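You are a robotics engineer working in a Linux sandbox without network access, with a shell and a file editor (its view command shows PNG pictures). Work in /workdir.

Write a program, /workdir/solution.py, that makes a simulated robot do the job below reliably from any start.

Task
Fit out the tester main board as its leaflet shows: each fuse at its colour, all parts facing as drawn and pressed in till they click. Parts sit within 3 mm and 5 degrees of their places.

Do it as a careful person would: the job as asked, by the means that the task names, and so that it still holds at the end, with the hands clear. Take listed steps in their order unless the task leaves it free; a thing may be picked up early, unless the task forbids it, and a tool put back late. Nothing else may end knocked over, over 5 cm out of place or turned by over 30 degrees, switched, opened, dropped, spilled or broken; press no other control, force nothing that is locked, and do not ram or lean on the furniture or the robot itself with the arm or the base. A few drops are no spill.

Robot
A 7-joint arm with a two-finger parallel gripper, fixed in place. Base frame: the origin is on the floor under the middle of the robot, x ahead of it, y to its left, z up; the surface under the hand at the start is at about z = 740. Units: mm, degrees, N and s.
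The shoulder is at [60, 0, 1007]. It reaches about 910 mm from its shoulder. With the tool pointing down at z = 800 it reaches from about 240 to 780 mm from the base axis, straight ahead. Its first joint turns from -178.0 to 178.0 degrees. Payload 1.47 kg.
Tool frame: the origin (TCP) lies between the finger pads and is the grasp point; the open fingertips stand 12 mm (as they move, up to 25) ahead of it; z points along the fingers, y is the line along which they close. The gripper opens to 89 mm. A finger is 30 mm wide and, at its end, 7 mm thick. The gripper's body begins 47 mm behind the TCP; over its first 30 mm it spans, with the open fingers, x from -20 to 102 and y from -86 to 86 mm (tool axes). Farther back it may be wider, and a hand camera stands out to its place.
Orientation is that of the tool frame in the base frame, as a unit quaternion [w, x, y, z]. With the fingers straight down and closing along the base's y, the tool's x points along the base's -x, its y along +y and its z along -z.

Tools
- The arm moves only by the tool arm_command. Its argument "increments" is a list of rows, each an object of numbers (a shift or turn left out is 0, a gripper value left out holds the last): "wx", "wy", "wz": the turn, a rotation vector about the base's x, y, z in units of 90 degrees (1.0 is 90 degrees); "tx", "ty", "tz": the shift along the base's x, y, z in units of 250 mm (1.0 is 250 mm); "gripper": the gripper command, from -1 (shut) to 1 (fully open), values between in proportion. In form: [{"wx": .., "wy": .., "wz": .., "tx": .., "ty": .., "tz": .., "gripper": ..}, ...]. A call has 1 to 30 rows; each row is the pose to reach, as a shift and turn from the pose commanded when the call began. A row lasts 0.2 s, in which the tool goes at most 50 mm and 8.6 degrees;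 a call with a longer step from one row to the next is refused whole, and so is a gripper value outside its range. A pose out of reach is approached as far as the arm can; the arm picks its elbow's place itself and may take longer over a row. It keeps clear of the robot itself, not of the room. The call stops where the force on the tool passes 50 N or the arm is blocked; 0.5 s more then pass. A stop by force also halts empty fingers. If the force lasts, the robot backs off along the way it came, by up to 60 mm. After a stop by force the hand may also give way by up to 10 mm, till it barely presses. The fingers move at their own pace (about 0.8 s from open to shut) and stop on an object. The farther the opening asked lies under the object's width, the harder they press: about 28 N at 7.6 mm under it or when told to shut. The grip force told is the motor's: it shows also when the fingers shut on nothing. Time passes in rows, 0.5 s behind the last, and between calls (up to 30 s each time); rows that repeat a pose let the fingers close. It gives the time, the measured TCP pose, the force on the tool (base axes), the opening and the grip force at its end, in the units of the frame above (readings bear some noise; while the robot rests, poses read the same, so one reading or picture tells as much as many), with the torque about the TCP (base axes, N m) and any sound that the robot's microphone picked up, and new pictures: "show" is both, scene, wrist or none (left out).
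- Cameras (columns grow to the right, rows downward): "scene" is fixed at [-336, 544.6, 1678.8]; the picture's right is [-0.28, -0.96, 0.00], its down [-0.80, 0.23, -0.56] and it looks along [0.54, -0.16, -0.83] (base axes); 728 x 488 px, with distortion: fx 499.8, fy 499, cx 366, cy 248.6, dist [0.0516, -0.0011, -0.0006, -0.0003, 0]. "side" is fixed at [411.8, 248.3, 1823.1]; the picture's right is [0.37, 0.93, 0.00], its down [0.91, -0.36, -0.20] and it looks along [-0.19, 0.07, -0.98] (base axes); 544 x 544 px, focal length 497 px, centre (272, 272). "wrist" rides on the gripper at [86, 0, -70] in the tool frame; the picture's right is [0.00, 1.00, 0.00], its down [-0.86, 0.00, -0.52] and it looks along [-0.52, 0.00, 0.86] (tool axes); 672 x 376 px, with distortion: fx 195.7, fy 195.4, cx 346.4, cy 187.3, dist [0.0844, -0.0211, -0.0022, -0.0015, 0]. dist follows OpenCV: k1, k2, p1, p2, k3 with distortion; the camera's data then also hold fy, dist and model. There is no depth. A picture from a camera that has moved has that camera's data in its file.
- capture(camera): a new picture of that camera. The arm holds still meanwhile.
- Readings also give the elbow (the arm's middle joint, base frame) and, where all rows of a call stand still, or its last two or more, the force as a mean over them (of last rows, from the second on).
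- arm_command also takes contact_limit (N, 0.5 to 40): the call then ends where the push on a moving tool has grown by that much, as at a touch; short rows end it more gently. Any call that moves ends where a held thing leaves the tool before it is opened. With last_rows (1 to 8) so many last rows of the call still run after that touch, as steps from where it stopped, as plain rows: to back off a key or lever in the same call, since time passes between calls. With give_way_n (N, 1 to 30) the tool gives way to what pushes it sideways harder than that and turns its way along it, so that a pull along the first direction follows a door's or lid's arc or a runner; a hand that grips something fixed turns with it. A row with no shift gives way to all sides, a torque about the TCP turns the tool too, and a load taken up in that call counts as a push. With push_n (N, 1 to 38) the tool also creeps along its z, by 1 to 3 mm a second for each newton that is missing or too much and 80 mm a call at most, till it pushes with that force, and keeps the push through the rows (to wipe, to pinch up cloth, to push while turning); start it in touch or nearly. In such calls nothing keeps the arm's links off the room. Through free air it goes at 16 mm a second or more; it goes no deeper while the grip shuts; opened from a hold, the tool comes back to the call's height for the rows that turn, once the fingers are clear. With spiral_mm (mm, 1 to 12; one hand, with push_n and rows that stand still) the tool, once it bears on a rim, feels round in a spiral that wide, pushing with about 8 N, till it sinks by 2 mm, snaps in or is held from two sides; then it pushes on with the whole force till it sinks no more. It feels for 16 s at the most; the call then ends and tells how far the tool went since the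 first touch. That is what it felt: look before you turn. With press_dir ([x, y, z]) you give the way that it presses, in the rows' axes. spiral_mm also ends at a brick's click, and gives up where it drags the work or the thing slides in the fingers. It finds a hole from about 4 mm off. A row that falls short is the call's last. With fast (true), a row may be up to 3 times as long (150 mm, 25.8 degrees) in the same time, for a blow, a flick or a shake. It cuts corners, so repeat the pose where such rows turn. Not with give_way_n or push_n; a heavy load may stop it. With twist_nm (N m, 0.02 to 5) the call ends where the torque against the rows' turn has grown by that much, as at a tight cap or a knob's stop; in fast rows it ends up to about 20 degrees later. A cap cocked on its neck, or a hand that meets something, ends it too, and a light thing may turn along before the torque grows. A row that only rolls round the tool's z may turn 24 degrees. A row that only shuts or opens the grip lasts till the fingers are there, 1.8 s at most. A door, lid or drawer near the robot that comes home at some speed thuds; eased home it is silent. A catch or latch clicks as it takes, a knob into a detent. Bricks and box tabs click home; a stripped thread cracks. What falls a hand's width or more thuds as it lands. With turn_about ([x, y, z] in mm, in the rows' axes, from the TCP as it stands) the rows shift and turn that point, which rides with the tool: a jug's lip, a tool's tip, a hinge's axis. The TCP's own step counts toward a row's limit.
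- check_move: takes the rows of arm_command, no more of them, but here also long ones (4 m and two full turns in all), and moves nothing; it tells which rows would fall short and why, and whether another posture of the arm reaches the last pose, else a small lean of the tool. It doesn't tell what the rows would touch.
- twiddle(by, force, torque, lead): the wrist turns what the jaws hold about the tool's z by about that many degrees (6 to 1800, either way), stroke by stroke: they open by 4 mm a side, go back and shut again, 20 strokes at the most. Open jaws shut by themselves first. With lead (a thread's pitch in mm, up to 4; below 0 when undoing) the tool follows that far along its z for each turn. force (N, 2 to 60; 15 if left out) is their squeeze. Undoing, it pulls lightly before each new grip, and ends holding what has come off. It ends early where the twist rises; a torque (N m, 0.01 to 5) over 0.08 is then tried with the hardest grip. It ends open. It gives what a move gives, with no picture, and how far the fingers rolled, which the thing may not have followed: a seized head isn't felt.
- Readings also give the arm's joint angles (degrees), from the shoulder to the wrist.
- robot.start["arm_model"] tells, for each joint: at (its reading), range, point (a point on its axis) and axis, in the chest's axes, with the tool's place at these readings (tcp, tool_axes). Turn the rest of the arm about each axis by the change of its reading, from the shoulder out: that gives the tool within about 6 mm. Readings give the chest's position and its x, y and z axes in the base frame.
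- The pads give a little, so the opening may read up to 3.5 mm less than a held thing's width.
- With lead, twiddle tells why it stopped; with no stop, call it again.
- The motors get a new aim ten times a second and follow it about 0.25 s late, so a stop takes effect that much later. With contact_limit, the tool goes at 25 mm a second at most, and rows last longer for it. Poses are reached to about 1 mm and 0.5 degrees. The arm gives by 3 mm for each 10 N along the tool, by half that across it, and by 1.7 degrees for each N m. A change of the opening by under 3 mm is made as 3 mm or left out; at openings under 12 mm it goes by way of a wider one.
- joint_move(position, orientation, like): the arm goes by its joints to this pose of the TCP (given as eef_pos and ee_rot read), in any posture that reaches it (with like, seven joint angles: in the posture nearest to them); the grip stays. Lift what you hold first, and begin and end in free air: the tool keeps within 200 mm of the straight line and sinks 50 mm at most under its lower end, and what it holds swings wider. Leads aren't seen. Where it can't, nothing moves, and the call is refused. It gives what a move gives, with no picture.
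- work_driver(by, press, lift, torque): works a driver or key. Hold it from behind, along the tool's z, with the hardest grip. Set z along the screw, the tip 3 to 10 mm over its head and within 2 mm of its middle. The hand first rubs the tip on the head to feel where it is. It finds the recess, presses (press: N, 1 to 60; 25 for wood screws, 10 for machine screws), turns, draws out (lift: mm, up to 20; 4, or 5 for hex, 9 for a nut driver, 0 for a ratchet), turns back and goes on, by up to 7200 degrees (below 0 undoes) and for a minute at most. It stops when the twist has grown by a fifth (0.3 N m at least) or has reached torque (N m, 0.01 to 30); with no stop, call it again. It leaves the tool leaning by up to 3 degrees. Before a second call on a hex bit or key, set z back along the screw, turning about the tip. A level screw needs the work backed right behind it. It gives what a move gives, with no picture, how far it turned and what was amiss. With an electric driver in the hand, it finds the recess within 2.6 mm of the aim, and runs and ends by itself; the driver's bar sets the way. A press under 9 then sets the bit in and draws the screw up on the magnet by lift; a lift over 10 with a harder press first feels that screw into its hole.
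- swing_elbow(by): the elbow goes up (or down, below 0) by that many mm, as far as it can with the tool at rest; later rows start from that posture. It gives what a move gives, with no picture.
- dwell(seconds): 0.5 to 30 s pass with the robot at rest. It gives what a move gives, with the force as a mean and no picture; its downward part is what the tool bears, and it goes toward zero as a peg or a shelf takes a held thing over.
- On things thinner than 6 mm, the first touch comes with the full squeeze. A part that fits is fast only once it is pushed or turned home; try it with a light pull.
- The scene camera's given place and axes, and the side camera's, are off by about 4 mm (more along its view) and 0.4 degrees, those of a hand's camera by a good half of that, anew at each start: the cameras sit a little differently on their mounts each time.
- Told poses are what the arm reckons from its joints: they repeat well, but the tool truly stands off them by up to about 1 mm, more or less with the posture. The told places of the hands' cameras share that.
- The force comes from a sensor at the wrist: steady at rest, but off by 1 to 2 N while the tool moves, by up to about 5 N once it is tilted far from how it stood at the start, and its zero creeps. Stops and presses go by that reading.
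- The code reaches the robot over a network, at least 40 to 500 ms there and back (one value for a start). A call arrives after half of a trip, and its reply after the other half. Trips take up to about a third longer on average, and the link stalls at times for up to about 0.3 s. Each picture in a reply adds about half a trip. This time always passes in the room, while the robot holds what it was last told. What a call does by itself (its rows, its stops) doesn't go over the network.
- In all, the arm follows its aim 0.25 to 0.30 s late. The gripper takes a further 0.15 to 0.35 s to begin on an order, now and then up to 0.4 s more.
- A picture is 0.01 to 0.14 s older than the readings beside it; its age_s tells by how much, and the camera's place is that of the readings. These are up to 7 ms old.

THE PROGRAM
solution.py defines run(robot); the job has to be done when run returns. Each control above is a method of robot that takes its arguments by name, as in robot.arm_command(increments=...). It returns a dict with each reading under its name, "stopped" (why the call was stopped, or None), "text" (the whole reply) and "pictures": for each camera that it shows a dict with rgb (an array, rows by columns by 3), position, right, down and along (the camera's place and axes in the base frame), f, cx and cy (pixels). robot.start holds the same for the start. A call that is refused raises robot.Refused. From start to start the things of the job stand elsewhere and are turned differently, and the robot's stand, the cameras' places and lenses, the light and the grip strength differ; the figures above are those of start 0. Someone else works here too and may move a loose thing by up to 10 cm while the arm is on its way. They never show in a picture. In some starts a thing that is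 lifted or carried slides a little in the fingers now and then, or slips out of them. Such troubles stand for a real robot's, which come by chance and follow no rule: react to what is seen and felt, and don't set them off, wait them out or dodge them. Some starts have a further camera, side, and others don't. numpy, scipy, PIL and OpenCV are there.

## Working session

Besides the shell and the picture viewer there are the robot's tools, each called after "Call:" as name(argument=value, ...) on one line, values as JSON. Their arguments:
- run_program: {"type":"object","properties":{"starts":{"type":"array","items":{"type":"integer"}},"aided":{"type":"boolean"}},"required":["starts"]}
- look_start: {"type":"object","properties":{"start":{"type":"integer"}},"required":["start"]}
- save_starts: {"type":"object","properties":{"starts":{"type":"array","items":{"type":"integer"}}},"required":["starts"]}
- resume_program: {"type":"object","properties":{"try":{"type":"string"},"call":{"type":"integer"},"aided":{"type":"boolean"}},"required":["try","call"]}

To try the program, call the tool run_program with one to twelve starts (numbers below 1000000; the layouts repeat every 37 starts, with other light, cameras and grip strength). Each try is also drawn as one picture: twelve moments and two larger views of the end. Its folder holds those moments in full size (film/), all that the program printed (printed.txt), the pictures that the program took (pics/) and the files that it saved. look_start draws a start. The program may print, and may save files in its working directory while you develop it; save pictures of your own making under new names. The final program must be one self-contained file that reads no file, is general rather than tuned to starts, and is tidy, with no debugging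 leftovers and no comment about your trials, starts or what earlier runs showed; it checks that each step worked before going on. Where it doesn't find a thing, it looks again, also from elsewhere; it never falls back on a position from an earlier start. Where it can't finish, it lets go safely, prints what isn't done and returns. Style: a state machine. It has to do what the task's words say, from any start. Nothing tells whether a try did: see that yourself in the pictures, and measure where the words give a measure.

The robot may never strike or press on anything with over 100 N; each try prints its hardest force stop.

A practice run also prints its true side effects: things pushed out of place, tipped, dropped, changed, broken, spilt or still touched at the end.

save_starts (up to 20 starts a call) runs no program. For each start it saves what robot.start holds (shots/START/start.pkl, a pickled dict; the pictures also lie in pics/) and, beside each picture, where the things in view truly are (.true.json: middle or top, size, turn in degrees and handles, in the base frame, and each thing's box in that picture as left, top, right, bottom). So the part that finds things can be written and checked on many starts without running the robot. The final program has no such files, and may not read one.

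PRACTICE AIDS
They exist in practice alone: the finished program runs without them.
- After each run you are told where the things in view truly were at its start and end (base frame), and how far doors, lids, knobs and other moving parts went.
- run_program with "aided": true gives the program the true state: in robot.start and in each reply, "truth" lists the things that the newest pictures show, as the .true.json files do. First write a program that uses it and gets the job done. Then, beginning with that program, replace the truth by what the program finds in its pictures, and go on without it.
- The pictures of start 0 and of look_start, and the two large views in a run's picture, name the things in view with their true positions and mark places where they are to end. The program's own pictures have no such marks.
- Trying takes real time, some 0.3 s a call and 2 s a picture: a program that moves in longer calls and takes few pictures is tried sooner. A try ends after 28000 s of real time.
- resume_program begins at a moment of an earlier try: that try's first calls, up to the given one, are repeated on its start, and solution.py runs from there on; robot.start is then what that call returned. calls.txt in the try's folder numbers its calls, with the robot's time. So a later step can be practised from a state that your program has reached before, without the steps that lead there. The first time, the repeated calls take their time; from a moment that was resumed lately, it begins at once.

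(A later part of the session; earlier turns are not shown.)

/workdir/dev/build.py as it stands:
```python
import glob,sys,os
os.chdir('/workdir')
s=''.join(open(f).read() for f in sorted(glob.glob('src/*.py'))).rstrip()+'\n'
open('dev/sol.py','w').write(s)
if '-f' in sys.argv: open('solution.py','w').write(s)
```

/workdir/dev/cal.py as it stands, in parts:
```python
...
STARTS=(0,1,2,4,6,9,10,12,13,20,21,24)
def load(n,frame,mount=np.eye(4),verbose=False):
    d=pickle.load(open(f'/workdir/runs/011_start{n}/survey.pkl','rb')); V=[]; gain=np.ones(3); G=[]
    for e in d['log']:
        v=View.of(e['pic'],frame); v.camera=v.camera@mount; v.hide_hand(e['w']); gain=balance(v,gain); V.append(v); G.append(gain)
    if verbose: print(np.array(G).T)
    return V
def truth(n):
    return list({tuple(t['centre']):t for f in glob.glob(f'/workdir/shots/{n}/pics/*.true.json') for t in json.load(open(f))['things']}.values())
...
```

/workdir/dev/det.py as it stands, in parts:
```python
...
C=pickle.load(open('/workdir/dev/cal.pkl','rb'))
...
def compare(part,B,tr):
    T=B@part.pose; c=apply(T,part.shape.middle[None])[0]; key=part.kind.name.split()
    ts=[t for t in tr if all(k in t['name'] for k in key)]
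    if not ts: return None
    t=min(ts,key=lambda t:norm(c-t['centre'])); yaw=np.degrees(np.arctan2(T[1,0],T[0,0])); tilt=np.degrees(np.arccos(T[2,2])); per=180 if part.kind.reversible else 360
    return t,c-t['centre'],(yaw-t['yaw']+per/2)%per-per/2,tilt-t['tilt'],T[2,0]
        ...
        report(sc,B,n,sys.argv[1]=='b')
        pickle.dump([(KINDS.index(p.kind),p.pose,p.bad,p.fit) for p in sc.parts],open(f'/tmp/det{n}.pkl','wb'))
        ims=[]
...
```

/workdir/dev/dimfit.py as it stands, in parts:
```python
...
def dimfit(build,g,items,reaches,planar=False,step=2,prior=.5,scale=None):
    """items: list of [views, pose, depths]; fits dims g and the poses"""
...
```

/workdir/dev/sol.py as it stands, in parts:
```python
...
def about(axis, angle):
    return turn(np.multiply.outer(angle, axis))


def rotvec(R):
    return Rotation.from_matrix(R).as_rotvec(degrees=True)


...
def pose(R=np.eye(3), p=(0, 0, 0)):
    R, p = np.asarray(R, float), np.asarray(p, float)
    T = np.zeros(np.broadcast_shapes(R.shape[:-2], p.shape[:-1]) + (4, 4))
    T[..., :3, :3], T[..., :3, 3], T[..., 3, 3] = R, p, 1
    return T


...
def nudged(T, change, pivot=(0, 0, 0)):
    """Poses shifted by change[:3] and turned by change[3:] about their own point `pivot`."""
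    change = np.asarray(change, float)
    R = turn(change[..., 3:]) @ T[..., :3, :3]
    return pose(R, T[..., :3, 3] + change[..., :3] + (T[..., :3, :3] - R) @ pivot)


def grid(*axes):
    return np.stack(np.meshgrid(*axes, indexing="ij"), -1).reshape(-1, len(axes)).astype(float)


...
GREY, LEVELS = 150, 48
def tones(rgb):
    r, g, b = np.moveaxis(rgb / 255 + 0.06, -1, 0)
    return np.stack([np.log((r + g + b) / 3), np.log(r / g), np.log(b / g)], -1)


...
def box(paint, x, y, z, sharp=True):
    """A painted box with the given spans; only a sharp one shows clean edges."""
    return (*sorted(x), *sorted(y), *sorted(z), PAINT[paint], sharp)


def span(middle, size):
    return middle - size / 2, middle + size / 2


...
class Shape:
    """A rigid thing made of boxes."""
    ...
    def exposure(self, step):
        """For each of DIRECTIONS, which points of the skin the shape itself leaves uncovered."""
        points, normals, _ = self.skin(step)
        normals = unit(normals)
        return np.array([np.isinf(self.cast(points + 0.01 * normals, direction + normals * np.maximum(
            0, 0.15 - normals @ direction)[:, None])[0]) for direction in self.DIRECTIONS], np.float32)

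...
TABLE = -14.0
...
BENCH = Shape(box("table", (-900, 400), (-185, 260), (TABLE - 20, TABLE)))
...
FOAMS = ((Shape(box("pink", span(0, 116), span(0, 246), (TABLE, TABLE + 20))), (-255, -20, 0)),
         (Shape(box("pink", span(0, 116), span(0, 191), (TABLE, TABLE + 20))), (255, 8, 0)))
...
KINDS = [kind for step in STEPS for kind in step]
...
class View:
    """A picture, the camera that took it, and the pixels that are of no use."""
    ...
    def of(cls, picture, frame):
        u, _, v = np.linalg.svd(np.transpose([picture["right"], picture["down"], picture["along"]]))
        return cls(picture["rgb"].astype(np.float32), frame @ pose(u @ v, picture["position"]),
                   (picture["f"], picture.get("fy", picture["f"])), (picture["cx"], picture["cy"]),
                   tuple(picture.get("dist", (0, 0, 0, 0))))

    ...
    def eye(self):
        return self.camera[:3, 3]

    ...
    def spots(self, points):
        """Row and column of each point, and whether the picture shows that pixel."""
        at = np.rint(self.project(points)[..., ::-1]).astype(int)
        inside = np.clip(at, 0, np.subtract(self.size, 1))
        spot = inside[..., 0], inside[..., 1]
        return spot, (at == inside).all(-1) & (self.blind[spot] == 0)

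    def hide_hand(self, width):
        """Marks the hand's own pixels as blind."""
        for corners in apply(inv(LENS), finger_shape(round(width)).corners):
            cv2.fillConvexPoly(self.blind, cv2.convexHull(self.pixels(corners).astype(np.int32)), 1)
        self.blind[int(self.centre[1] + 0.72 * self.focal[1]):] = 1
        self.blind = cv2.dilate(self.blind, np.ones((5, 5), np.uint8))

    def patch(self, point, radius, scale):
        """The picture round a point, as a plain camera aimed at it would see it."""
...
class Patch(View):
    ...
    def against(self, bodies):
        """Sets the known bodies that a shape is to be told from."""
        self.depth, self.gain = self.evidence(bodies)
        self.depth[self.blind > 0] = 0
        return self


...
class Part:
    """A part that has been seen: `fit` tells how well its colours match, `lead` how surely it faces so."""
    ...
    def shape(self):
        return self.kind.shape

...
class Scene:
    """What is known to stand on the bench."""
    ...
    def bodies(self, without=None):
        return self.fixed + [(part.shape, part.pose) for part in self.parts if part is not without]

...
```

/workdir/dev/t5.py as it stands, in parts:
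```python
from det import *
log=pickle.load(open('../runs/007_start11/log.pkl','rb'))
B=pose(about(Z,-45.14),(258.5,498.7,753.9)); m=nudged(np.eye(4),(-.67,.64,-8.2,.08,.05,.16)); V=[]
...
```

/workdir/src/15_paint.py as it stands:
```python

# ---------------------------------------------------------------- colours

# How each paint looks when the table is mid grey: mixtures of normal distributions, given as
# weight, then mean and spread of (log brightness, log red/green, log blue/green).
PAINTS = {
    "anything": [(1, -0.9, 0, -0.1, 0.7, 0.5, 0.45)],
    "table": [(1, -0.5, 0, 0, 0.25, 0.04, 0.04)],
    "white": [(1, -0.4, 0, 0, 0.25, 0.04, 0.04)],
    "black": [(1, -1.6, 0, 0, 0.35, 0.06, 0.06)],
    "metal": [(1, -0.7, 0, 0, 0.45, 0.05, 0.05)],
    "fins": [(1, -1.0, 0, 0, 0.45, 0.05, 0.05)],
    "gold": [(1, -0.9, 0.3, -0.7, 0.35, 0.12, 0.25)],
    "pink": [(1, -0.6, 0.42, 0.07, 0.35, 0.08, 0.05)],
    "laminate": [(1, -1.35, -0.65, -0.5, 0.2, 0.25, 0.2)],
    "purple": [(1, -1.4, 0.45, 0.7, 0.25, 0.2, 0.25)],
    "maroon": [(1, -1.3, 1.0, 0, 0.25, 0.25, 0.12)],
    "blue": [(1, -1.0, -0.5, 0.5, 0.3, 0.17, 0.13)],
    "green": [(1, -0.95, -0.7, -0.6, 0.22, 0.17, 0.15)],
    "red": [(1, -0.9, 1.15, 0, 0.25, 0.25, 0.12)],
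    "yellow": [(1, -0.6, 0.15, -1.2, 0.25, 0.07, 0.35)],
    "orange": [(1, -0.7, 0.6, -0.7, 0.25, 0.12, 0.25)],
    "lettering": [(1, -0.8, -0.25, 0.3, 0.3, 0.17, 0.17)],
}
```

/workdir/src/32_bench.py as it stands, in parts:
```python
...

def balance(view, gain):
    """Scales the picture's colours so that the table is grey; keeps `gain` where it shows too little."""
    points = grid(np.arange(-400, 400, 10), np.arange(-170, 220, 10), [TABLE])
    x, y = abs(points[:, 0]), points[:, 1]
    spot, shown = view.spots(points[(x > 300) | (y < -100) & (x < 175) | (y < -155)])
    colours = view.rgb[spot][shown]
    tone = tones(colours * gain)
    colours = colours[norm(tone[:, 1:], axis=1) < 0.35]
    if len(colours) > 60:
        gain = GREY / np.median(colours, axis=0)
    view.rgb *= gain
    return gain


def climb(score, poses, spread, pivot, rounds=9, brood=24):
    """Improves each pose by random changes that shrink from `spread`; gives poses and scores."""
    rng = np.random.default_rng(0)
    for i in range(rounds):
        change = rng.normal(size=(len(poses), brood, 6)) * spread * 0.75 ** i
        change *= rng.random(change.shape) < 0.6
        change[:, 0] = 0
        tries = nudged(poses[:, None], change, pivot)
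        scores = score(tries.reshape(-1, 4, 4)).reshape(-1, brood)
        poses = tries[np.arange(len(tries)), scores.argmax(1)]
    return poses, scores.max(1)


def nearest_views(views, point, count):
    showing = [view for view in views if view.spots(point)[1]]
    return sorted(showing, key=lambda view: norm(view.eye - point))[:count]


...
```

View /tmp/a.png

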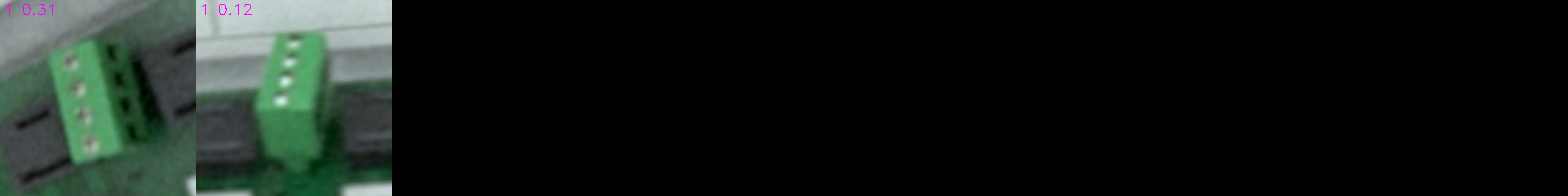

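```bash
cd /workdir
python3 - <<'EOF'
import re
s=open('src/32_bench.py').read()
a=s.index('def balance'); b=s.index('def climb')
s=s[:a]+'''def table_colours(view):
    """The picture's colours at places where there is mostly bare table."""
    points = grid(np.arange(-400, 400, 8), np.arange(-175, 220, 8), [TABLE])
    x, y = abs(points[:, 0]), points[:, 1]
    spot, shown = view.spots(points[(x > 335) | (y < -100) & (x < 185) | (y < -155) | (y > 125) & (x > 240)])
    return view.rgb[spot][shown]


def balance(view, gain):
    """Takes out the camera's colour cast with `gain`, then evens out the exposure."""
    colours = table_colours(view) * gain
    greys = colours[norm(tones(colours)[:, 1:], axis=1) < 0.1].mean(1)
    view.rgb *= gain * (np.clip(GREY / np.median(greys), 0.8, 1.25) if len(greys) > 60 else 1)


'''+s[b:]
open('src/32_bench.py','w').write(s)
s=open('dev/cal.py').read()
s=s.replace("gain=balance(v,gain); V.append(v); G.append(gain)\n    if verbose: print(np.array(G).T)","V.append(v)\n    gain=GREY/np.median(np.concatenate([table_colours(v) for v in V]),0)\n    for v in V: balance(v,gain)")
open('dev/cal.py','w').write(s)
EOF
cd dev; python3 build.py; export OMP_NUM_THREADS=1 OPENBLAS_NUM_THREADS=1
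cat > t4.py <<'EOF'
from det import *
from dimfit import dimfit
log=pickle.load(open('../runs/007_start11/log.pkl','rb'))
B=pose(about(Z,-45.14),(258.5,498.7,753.9)); m=nudged(np.eye(4),(-.67,.64,-8.2,.08,.05,.16)); V=[]
for e in log[10:22]:
    v=View.of(e['pic'],inv(B)); v.camera=v.camera@m; v.hide_hand(89); V.append(v)
sc=Scene([(BENCH,np.eye(4)),(FOAMS[0][0],pose(p=FOAMS[0][1]))])
def build(g):
    return Shape(box("maroon", span(0, g['w']), span(0, g['d']), (2.5, 4.1)),box("metal", span(0, g['sw']), (g['s0'], g['s1']), (4.1, g['sh'])),box("metal", span(0, g['uw']), (g['u0'], g['u1']), (4.1, g['uh'])),box("white", span(0, g['lw']), (g['l0'], g['l1']), (g['sh'], g['sh']+.05)))
g=dict(w=26,d=52,sw=23.6,s0=-10.8,s1=24.8,sh=11.8,uw=8.6,u0=-27,u1=-19.2,uh=7,lw=20,l0=-5.2,l1=19.2)
P=np.array([-255,-113,14.]); pa=[v.patch(P,42,2).against(sc.bodies()) for v in V[7:]]
it=[[pa,pose(p=(-255,-113.2,5.6))]]
g=dimfit(build,g,it,(3,3,2,2,2),False,1,.5); print(it[0][1][:3,3],rotvec(it[0][1][:3,:3]))
I={}
for n in STARTS:
    B,m=C[n]; tr=truth(n); Vn=load(n,inv(B),m)
    for k,T,bad,fit in pickle.load(open(f'/tmp/det{n}.pkl','rb')):
        if k==7: continue
        p=Part(KINDS[k],T); t,d,dy,dt,xz=compare(p,B,tr)
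        if norm(d)<4 and t['centre'][2]<755 and t['tilt'] in ((0,) if k==0 else (90,87)):
            T=inv(B)@pose(about(Z,t['yaw'])@about(X,t['tilt']),t['centre'])@pose(p=-p.shape.middle); T=nudged(T,[0,0,0,0,0,0])
            if abs(dt)>6: continue
            if p.kind.reversible and T[:3,2]@p.pose[:3,2]<0: continue
            I.setdefault(2 if k in (2,3,4,5) else k,[]).append([[v.patch(p.middle,30,1.5) for v in nearest_views(Vn,p.middle,4)],T])
for k in I:
    for pa,T in I[k]:
        for p in pa: p.depth=None
bx=lambda x,y,w,d,z0,z1,s=True:box('green',span(x,w),span(y,d),(z0,z1),s)
dimfit(lambda g:Shape(bx(0,0,g['w'],g['d'],0,g['b']),bx(0,0,g['w2'],g['d2'],g['b'],g['h']),*[bx(x,y*g['y'],g['pw'],g['pt'],-g['L'],0) for x, y in ((-6.5, -1), (0, -1), (6.5, -1), (-3.25, 1), (3.25, 1))]),dict(w=27.8,d=22,b=4,w2=27.4,d2=21.6,h=33.7,y=6,pw=4.8,pt=1.2,L=8.1),I[1][:25],(3,2,2,2),step=1.5)
dimfit(lambda g:Shape(bx(0,0,g['w'],g['d'],0,g['h']),bx(0,g['ty'],g['tw'],g['td'],-g['L'],0)),dict(w=30.8,d=14.6,h=19.8,ty=0,tw=27.4,td=5,L=8.2),I[6][:25],(3,2,2,2),step=1.5)
dimfit(lambda g:Shape(bx(0,0,g['w'],g['d'],0,g['b']),bx(0,0,g['w'],g['d2'],g['b'],g['h']),*[bx(i*g['p'],0,g['pw'],1,-g['L'],0) for i in (-.5,.5)]),dict(w=29,d=6.5,b=18.3,d2=8.6,h=21.3,p=16,pw=8.2,L=12.6),I[2][:25],(3,2,2,2),step=1.5)
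dimfit(lambda g:Shape(bx(0,0,g['w'],g['d'],2.5,g['b']),*[bx((i-3.5)*g['p'],g['fy'],g['ft'],g['fd'],g['b'],g['h']) for i in range(8)]),dict(w=32,d=23.5,b=4.1,p=4.07,fy=-4.5,ft=1.5,fd=14,h=21),I[0][:25],(2,2,2),step=1.5)
print({k:len(I[k]) for k in I})
EOF
python3 t4.py
```

```text
{'w': 25.88, 'd': 51.93, 'sw': 23.63, 's0': -10.82, 's1': 24.89, 'sh': 11.92, 'uw': 8.56, 'u0': -26.56, 'u1': -19.48, 'uh': 7.16, 'lw': 20.14, 'l0': -4.86, 'l1': 19.35} inl 0.85 2225
[-254.9  -113.21    5.01] [ 0.12 -0.37 -0.09]
{'w': 27.59, 'd': 21.08, 'b': 2.54, 'w2': 27.34, 'd2': 20.66, 'h': 33.4, 'y': 5.65, 'pw': 4.69, 'pt': 1.02, 'L': 8.13} inl 0.76 18749
{'w': 30.52, 'd': 14.18, 'h': 19.47, 'ty': -0.03, 'tw': 27.04, 'td': 5.01, 'L': 8.27} inl 0.81 14313
{'w': 28.85, 'd': 6.42, 'b': 18.59, 'd2': 7.96, 'h': 21.27, 'p': 15.99, 'pw': 8.27, 'L': 12.49} inl 0.81 17863
{'w': 32.21, 'd': 24.03, 'b': 3.52, 'p': 4.08, 'fy': -4.34, 'ft': 1.91, 'fd': 13.87, 'h': 20.37} inl 0.69 18187
{6: 35, 1: 35, 2: 28, 0: 11}
```

```bash
cd /workdir; ls; ls src dev; wc -l src/*.py dev/*.py
```

```text
dev
pics
runs
shots
solution.py
src
start0
dev:
__pycache__
boards.pkl
build.py
cal.pkl
cal.py
collect.py
core0.py
crops.py
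det.py
dimfit.py
fitboard.py
fitparts.py
geo.py
grip.py
grip2.py
kin.py
leaf.py
loc0.py
logsheet.py
mot.py
orth.py
ph2.py
phys.py
sol.py
t1.py
t2.py
t3.py
t4.py
t5.py
t6.py

src:
10_math.py
15_paint.py
16_paint.py
20_shape.py
22_models.py
30_view.py
32_bench.py
34_parts.py
40_arm.py
    72 src/10_math.py
    24 src/15_paint.py
    26 src/16_paint.py
    80 src/20_shape.py
    86 src/22_models.py
   218 src/30_view.py
   102 src/32_bench.py
   139 src/34_parts.py
    58 src/40_arm.py
     5 dev/build.py
    23 dev/cal.py
    25 dev/collect.py
    79 dev/core0.py
    23 dev/crops.py
    38 dev/det.py
    23 dev/dimfit.py
    41 dev/fitboard.py
    44 dev/fitparts.py
    25 dev/geo.py
    17 dev/grip.py
    21 dev/grip2.py
    54 dev/kin.py
    15 dev/leaf.py
    39 dev/loc0.py
     8 dev/logsheet.py
    81 dev/mot.py
    24 dev/orth.py
    41 dev/ph2.py
    31 dev/phys.py
   804 dev/sol.py
    22 dev/t1.py
    17 dev/t2.py
    11 dev/t3.py
    33 dev/t4.py
    18 dev/t5.py
    18 dev/t6.py
  2385 total
```

```bash
cd /workdir; cat src/00* src/10_math.py src/15_paint.py src/16_paint.py src/20_shape.py src/22_models.py
```

```text
"""Fits out the tester main board: load modules, relays, fuses, terminal blocks, controller.

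Lengths are in mm, angles in degrees, poses are 4 x 4 matrices. Once the board is found, all is
reckoned in the bench frame: origin in the middle of the board's top face, x along its rows,
y toward the leaflet, z up. A part's frame has the same axes when the part is seated; its
origin is in the middle of the face that then rests on the socket.
"""
import itertools
from functools import cached_property, lru_cache

import cv2
import numpy as np
from numpy.linalg import inv, norm
from scipy import ndimage
from scipy.spatial.transform import Rotation

X, Y, Z = np.eye(3)


# ---------------------------------------------------------------- geometry

def unit(v):
    return v / (norm(v, axis=-1, keepdims=True) + 1e-12)


def turn(w):
    """Rotation matrices of rotation vectors."""
    w = np.radians(np.asarray(w, float))
    a = norm(w, axis=-1)[..., None, None] + 1e-12
    k = np.cross(np.eye(3), w[..., None, :]) / a
    return np.eye(3) + np.sin(a) * k + (1 - np.cos(a)) * k @ k


def about(axis, angle):
    return turn(np.multiply.outer(angle, axis))


def rotvec(R):
    return Rotation.from_matrix(R).as_rotvec(degrees=True)


def angle_between(A, B):
    """Angle between the orientations of poses."""
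    trace = (A[..., :3, :3] * B[..., :3, :3]).sum((-1, -2))
    return np.degrees(np.arccos(np.clip((trace - 1) / 2, -1, 1)))


def pose(R=np.eye(3), p=(0, 0, 0)):
    R, p = np.asarray(R, float), np.asarray(p, float)
    T = np.zeros(np.broadcast_shapes(R.shape[:-2], p.shape[:-1]) + (4, 4))
    T[..., :3, :3], T[..., :3, 3], T[..., 3, 3] = R, p, 1
    return T


def apply(T, points):
    return points @ T[..., :3, :3].swapaxes(-1, -2) + T[..., None, :3, 3]


def lifted(T, height):
    return pose(p=np.multiply.outer(height, Z)) @ T


def nudged(T, change, pivot=(0, 0, 0)):
    """Poses shifted by change[:3] and turned by change[3:] about their own point `pivot`."""
    change = np.asarray(change, float)
    R = turn(change[..., 3:]) @ T[..., :3, :3]
    return pose(R, T[..., :3, 3] + change[..., :3] + (T[..., :3, :3] - R) @ pivot)


def grid(*axes):
    return np.stack(np.meshgrid(*axes, indexing="ij"), -1).reshape(-1, len(axes)).astype(float)


# ---------------------------------------------------------------- colours

# How each paint looks when the table is mid grey: mixtures of normal distributions, given as
# weight, then mean and spread of (log brightness, log red/green, log blue/green).
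PAINTS = {
    "anything": [(1, -0.9, 0, -0.1, 0.7, 0.5, 0.45)],
    "table": [(1, -0.5, 0, 0, 0.25, 0.04, 0.04)],
    "white": [(1, -0.4, 0, 0, 0.25, 0.04, 0.04)],
    "black": [(1, -1.6, 0, 0, 0.35, 0.06, 0.06)],
    "metal": [(1, -0.7, 0, 0, 0.45, 0.05, 0.05)],
    "fins": [(1, -1.0, 0, 0, 0.45, 0.05, 0.05)],
    "gold": [(1, -0.9, 0.3, -0.7, 0.35, 0.12, 0.25)],
    "pink": [(1, -0.6, 0.42, 0.07, 0.35, 0.08, 0.05)],
    "laminate": [(1, -1.35, -0.65, -0.5, 0.2, 0.25, 0.2)],
    "purple": [(1, -1.4, 0.45, 0.7, 0.25, 0.2, 0.25)],
    "maroon": [(1, -1.3, 1.0, 0, 0.25, 0.25, 0.12)],
    "blue": [(1, -1.0, -0.5, 0.5, 0.3, 0.17, 0.13)],
    "green": [(1, -0.95, -0.7, -0.6, 0.22, 0.17, 0.15)],
    "red": [(1, -0.9, 1.15, 0, 0.25, 0.25, 0.12)],
    "yellow": [(1, -0.6, 0.15, -1.2, 0.25, 0.07, 0.35)],
    "orange": [(1, -0.7, 0.6, -0.7, 0.25, 0.12, 0.25)],
    "lettering": [(1, -0.8, -0.25, 0.3, 0.3, 0.17, 0.17)],
}
PAINT = {name: i for i, name in enumerate(PAINTS)}
GREY, LEVELS = 150, 48


def tones(rgb):
    r, g, b = np.moveaxis(rgb / 255 + 0.06, -1, 0)
    return np.stack([np.log((r + g + b) / 3), np.log(r / g), np.log(b / g)], -1)


@lru_cache(None)
def colour_table():
    """Log likelihood of every quantised colour under every paint."""
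    level = ((np.arange(LEVELS) + 0.5) / LEVELS) ** 1.5 * 300
    tone = tones(grid(level, level, level))[:, None]
    table = []
    for mixture in map(np.array, PAINTS.values()):
        weight, mean, spread = mixture[:, 0], mixture[:, 1:4], mixture[:, 4:]
        bells = np.exp(-0.5 * (((tone - mean) / spread) ** 2).sum(-1)) / spread.prod(1)
        table.append(np.log(bells @ weight + 0.3))
    return np.array(table, np.float32).T.copy()


def likelihoods(rgb):
    level = np.minimum((np.maximum(rgb, 0) / 300) ** (1 / 1.5) * LEVELS, LEVELS - 1).astype(int)
    return colour_table()[level @ [LEVELS ** 2, LEVELS, 1]]


# ---------------------------------------------------------------- shapes

def box(paint, x, y, z, sharp=True):
    """A painted box with the given spans; only a sharp one shows clean edges."""
    return (*sorted(x), *sorted(y), *sorted(z), PAINT[paint], sharp)


def span(middle, size):
    return middle - size / 2, middle + size / 2


def cut(low, high, origin, rays):
    """Where rays enter boxes (infinite where they miss), and the axis of the face they enter by."""
    near, far, face = np.float32(0), np.float32(np.inf), 0
    for axis in range(3):
        rate = 1 / (rays[..., axis] + 1e-9)
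        a, b = (low[..., axis] - origin[..., axis]) * rate, (high[..., axis] - origin[..., axis]) * rate
        enter = np.minimum(a, b)
        face = np.where(enter > near, axis, face)
        near, far = np.maximum(near, enter), np.minimum(far, np.maximum(a, b))
    return np.where(near < far, near, np.inf), face


class Shape:
    """A rigid thing made of boxes."""
    DIRECTIONS = unit(np.random.default_rng(0).normal(size=(300, 3)))

    def __init__(self, *boxes):
        boxes = np.array(boxes, float)
        self.low, self.high = boxes[:, 0:6:2], boxes[:, 1:6:2]
        self.paint, self.sharp = boxes[:, 6].astype(int), boxes[:, 7] > 0
        self.corners = self.low[:, None] + grid(*[(0, 1)] * 3) * (self.high - self.low)[:, None]
        self.bounds = np.array([self.low.min(0), self.high.max(0)])
        self.middle, self.size = self.bounds.mean(0), self.bounds[1] - self.bounds[0]

    def cast(self, origin, rays):
        """Range, box and face axis of the first hit of each ray."""
        reach, face = cut(self.low, self.high, origin[..., None, :], rays[:, None])
        each, first = np.arange(len(rays)), reach.argmin(1)
        return reach[each, first], first, face[each, first]

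    @lru_cache(None)
    def skin(self, step):
        """Points all over the outside, their normals scaled by their share of area, their paints."""
        rows = []
        for low, high, paint in zip(self.low, self.high, self.paint):
            count = np.maximum(1, np.round((high - low) / step)).astype(int)
            cell = (high - low) / count
            for axis, side in itertools.product(range(3), (0, 1)):
                ticks = [low[a] + (np.arange(count[a]) + 0.5) * cell[a] for a in range(3)]
                ticks[axis] = [(low, high)[side][axis]]
                normal = np.eye(3)[axis] * (2 * side - 1) * cell.prod() / cell[axis]
                rows += [(*point, *normal, paint) for point in grid(*ticks) if norm(normal) > 0.9]
        rows = np.array(rows)
        probe = (rows[:, :3] + 0.01 * unit(rows[:, 3:6]))[:, None]
        rows = rows[~((probe > self.low) & (probe < self.high)).all(2).any(1)]
        return rows[:, :3], rows[:, 3:6], rows[:, 6].astype(int)

    @lru_cache(None)
    def exposure(self, step):
        """For each of DIRECTIONS, which points of the skin the shape itself leaves uncovered."""
        points, normals, _ = self.skin(step)
        normals = unit(normals)
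        return np.array([np.isinf(self.cast(points + 0.01 * normals, direction + normals * np.maximum(
            0, 0.15 - normals @ direction)[:, None])[0]) for direction in self.DIRECTIONS], np.float32)

    @lru_cache(None)
    def wire(self, step):
        """Points along the edges of all boxes, the edges' directions and the boxes' numbers."""
        rows = []
        for i, (low, high) in enumerate(zip(self.low, self.high)):
            for axis in np.flatnonzero(high - low > 2.5):
                ticks = [(a, b) if b - a > 0.3 else (max(a, b, key=abs),) for a, b in zip(low, high)]
                count = int((high - low)[axis] / step) + 2
                ticks[axis] = np.linspace(low[axis], high[axis], count + 1)[1:-1]
                rows += [(*point, *np.eye(3)[axis], i) for point in grid(*ticks)]
        rows = np.array(rows)
        return rows[:, :3], rows[:, 3:6], rows[:, 6].astype(int)


# ---------------------------------------------------------------- the bench and its parts

TABLE = -14.0
COLUMNS = (-108, -52, 4, 60)
MODULE_ROW, RELAY_ROW, FUSE_ROW, TERMINAL_ROW, LABEL_ROW = 58, 19, -20, -59, -36.8
MODULE_SEAT, RELAY_SEAT, FUSE_SEAT, TERMINAL_SEAT = 8.5, 10.75, 14.7, 10
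CONTROLLER_SEAT = (111, 10, 8.6)
FUSE_COLOURS = ("green", "red", "yellow", "orange")


def socket(paint, x, y, size, top, slots):
    """A socket with dark slots, which are given as (x, y, width, depth) from its middle."""
    return [box(paint, span(x, size[0]), span(y, size[1]), (0, top))] + [
        box("black", span(x + dx, width), span(y + dy, depth), (top, top + 0.05), paint == "white")
        for dx, dy, width, depth in slots]


def board_shape():
    boxes = [box("laminate", span(0, 279), span(0, 167.4), (-1.6, 0)),
             box("metal", span(0, 284), span(0, 174), (TABLE, -10), False),
             box("metal", span(0, 322), span(0, 20), (TABLE, -10), False)]
    for x, colour in zip(COLUMNS, FUSE_COLOURS):
        boxes += socket("black", x, MODULE_ROW, (30, 24), MODULE_SEAT, [])
        boxes += socket("white", x, RELAY_ROW, (30.4, 24.4), RELAY_SEAT, [(0, -6, 20, 2), (0, 6, 12, 2)])
        boxes += socket("black", x, FUSE_ROW, (32, 12), FUSE_SEAT, [])
        boxes += socket("green", x, TERMINAL_ROW, (33, 12.4), TERMINAL_SEAT, [(0, 0, 28, 7)])
        boxes += [box("white", span(x, 34.8), span(LABEL_ROW, 14.8), (0, 0.05)),
                  box(colour, span(x, 32), span(LABEL_ROW, 12), (0, 0.1), False)]
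    x, y, top = CONTROLLER_SEAT
    return Shape(*boxes, *socket("black", x, y, (22.3, 48), top, []))


BOARD = board_shape()
BENCH = Shape(box("table", (-900, 400), (-185, 260), (TABLE - 20, TABLE)))
LEAFLET = Shape(box("anything", span(0, 420), (0, 1), (-5, 297)))
LEAFLET_POSE = pose(about(X, -29.8), (0, 109.5, TABLE + 5))
FOAMS = ((Shape(box("pink", span(0, 116), span(0, 246), (TABLE, TABLE + 20))), (-255, -20, 0)),
         (Shape(box("pink", span(0, 116), span(0, 191), (TABLE, TABLE + 20))), (255, 8, 0)))

MODULE = Shape(
    box("purple", span(0, 32), span(0, 23.5), (2.5, 4.1)),
    *[box("fins", span(4.07 * (i - 3.5), 1.5), (-11.5, 2.5), (4.1, 21)) for i in range(8)],
    *[box("black", span(x, 6), span(7.1, 6), (4.1, 15), False) for x in (-8, 8)],
    *[box("metal", span(x, 5), span(7.1, 5), (15, 15.1), False) for x in (-8, 8)],
    *[box("black", span(0, width), span(y, 2.5), (0, 2.5), False) for y, width in ((-8, 21), (8, 13))],
    *[box("gold", span(0, width), span(y, 0.6), (-7, 0), False) for y, width in ((-8, 20), (8, 12))])
RELAY = Shape(
    box("blue", span(0, 27.4), span(0, 21.6), (4, 33.7)),
    box("black", span(0, 27.8), span(0, 22), (0, 4)),
    *[box("gold", span(x, 4.8), span(y, 1.2), (-8.1, 0))
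      for x, y in ((-6.5, -6), (0, -6), (6.5, -6), (-3.25, 6), (3.25, 6))])
TERMINAL = Shape(
    box("green", span(0, 30.8), span(0, 14.6), (0, 19.8)),
    box("green", span(0, 27.4), span(0, 5), (-8.2, 0)))
CONTROLLER = Shape(
    box("maroon", span(0, 24), span(0, 46), (2.5, 4.1)),
    box("metal", span(0, 22), (-9, 21), (4.1, 14)),
    box("metal", span(0, 8), (-24, -17), (4.1, 7)),
    *[box("black", span(x, 2.5), span(0, 40), (0, 2.5), False) for x in (-8.4, 8.4)],
    *[box("gold", span(x, 0.6), span(0, length), (-7, 0), False) for x, length in ((-8.4, 28), (8.4, 38))])


def fuse_shape(colour):
    return Shape(box(colour, span(0, 29), span(0, 6.5), (0, 18.3)),
                 box(colour, span(0, 29), span(0, 8.6), (18.3, 21.3)),
                 *[box("metal", span(x, 8.2), span(0, 1), (-12.6, 0)) for x in (-8, 8)])


class Kind:
    """A sort of part: its shape, the paint that gives it away, and the poses that it is to end in."""

    def __init__(self, name, shape, seats, reversible=False):
        self.name, self.shape, self.reversible = name, shape, reversible
        self.paint, self.seats = shape.paint[0], [pose(p=seat) for seat in seats]


STEPS = (
    [Kind("load module", MODULE, [(x, MODULE_ROW, MODULE_SEAT) for x in COLUMNS])],
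    [Kind("relay", RELAY, [(x, RELAY_ROW, RELAY_SEAT) for x in COLUMNS])],
    [Kind(f"{colour} fuse", fuse_shape(colour), [(x, FUSE_ROW, FUSE_SEAT)], True)
     for x, colour in zip(COLUMNS, FUSE_COLOURS)],
    [Kind("terminal block", TERMINAL, [(x, TERMINAL_ROW, TERMINAL_SEAT) for x in COLUMNS])],
    [Kind("controller", CONTROLLER, [CONTROLLER_SEAT])])
KINDS = [kind for step in STEPS for kind in step]
cat: 'src/00*': No such file or directory
```

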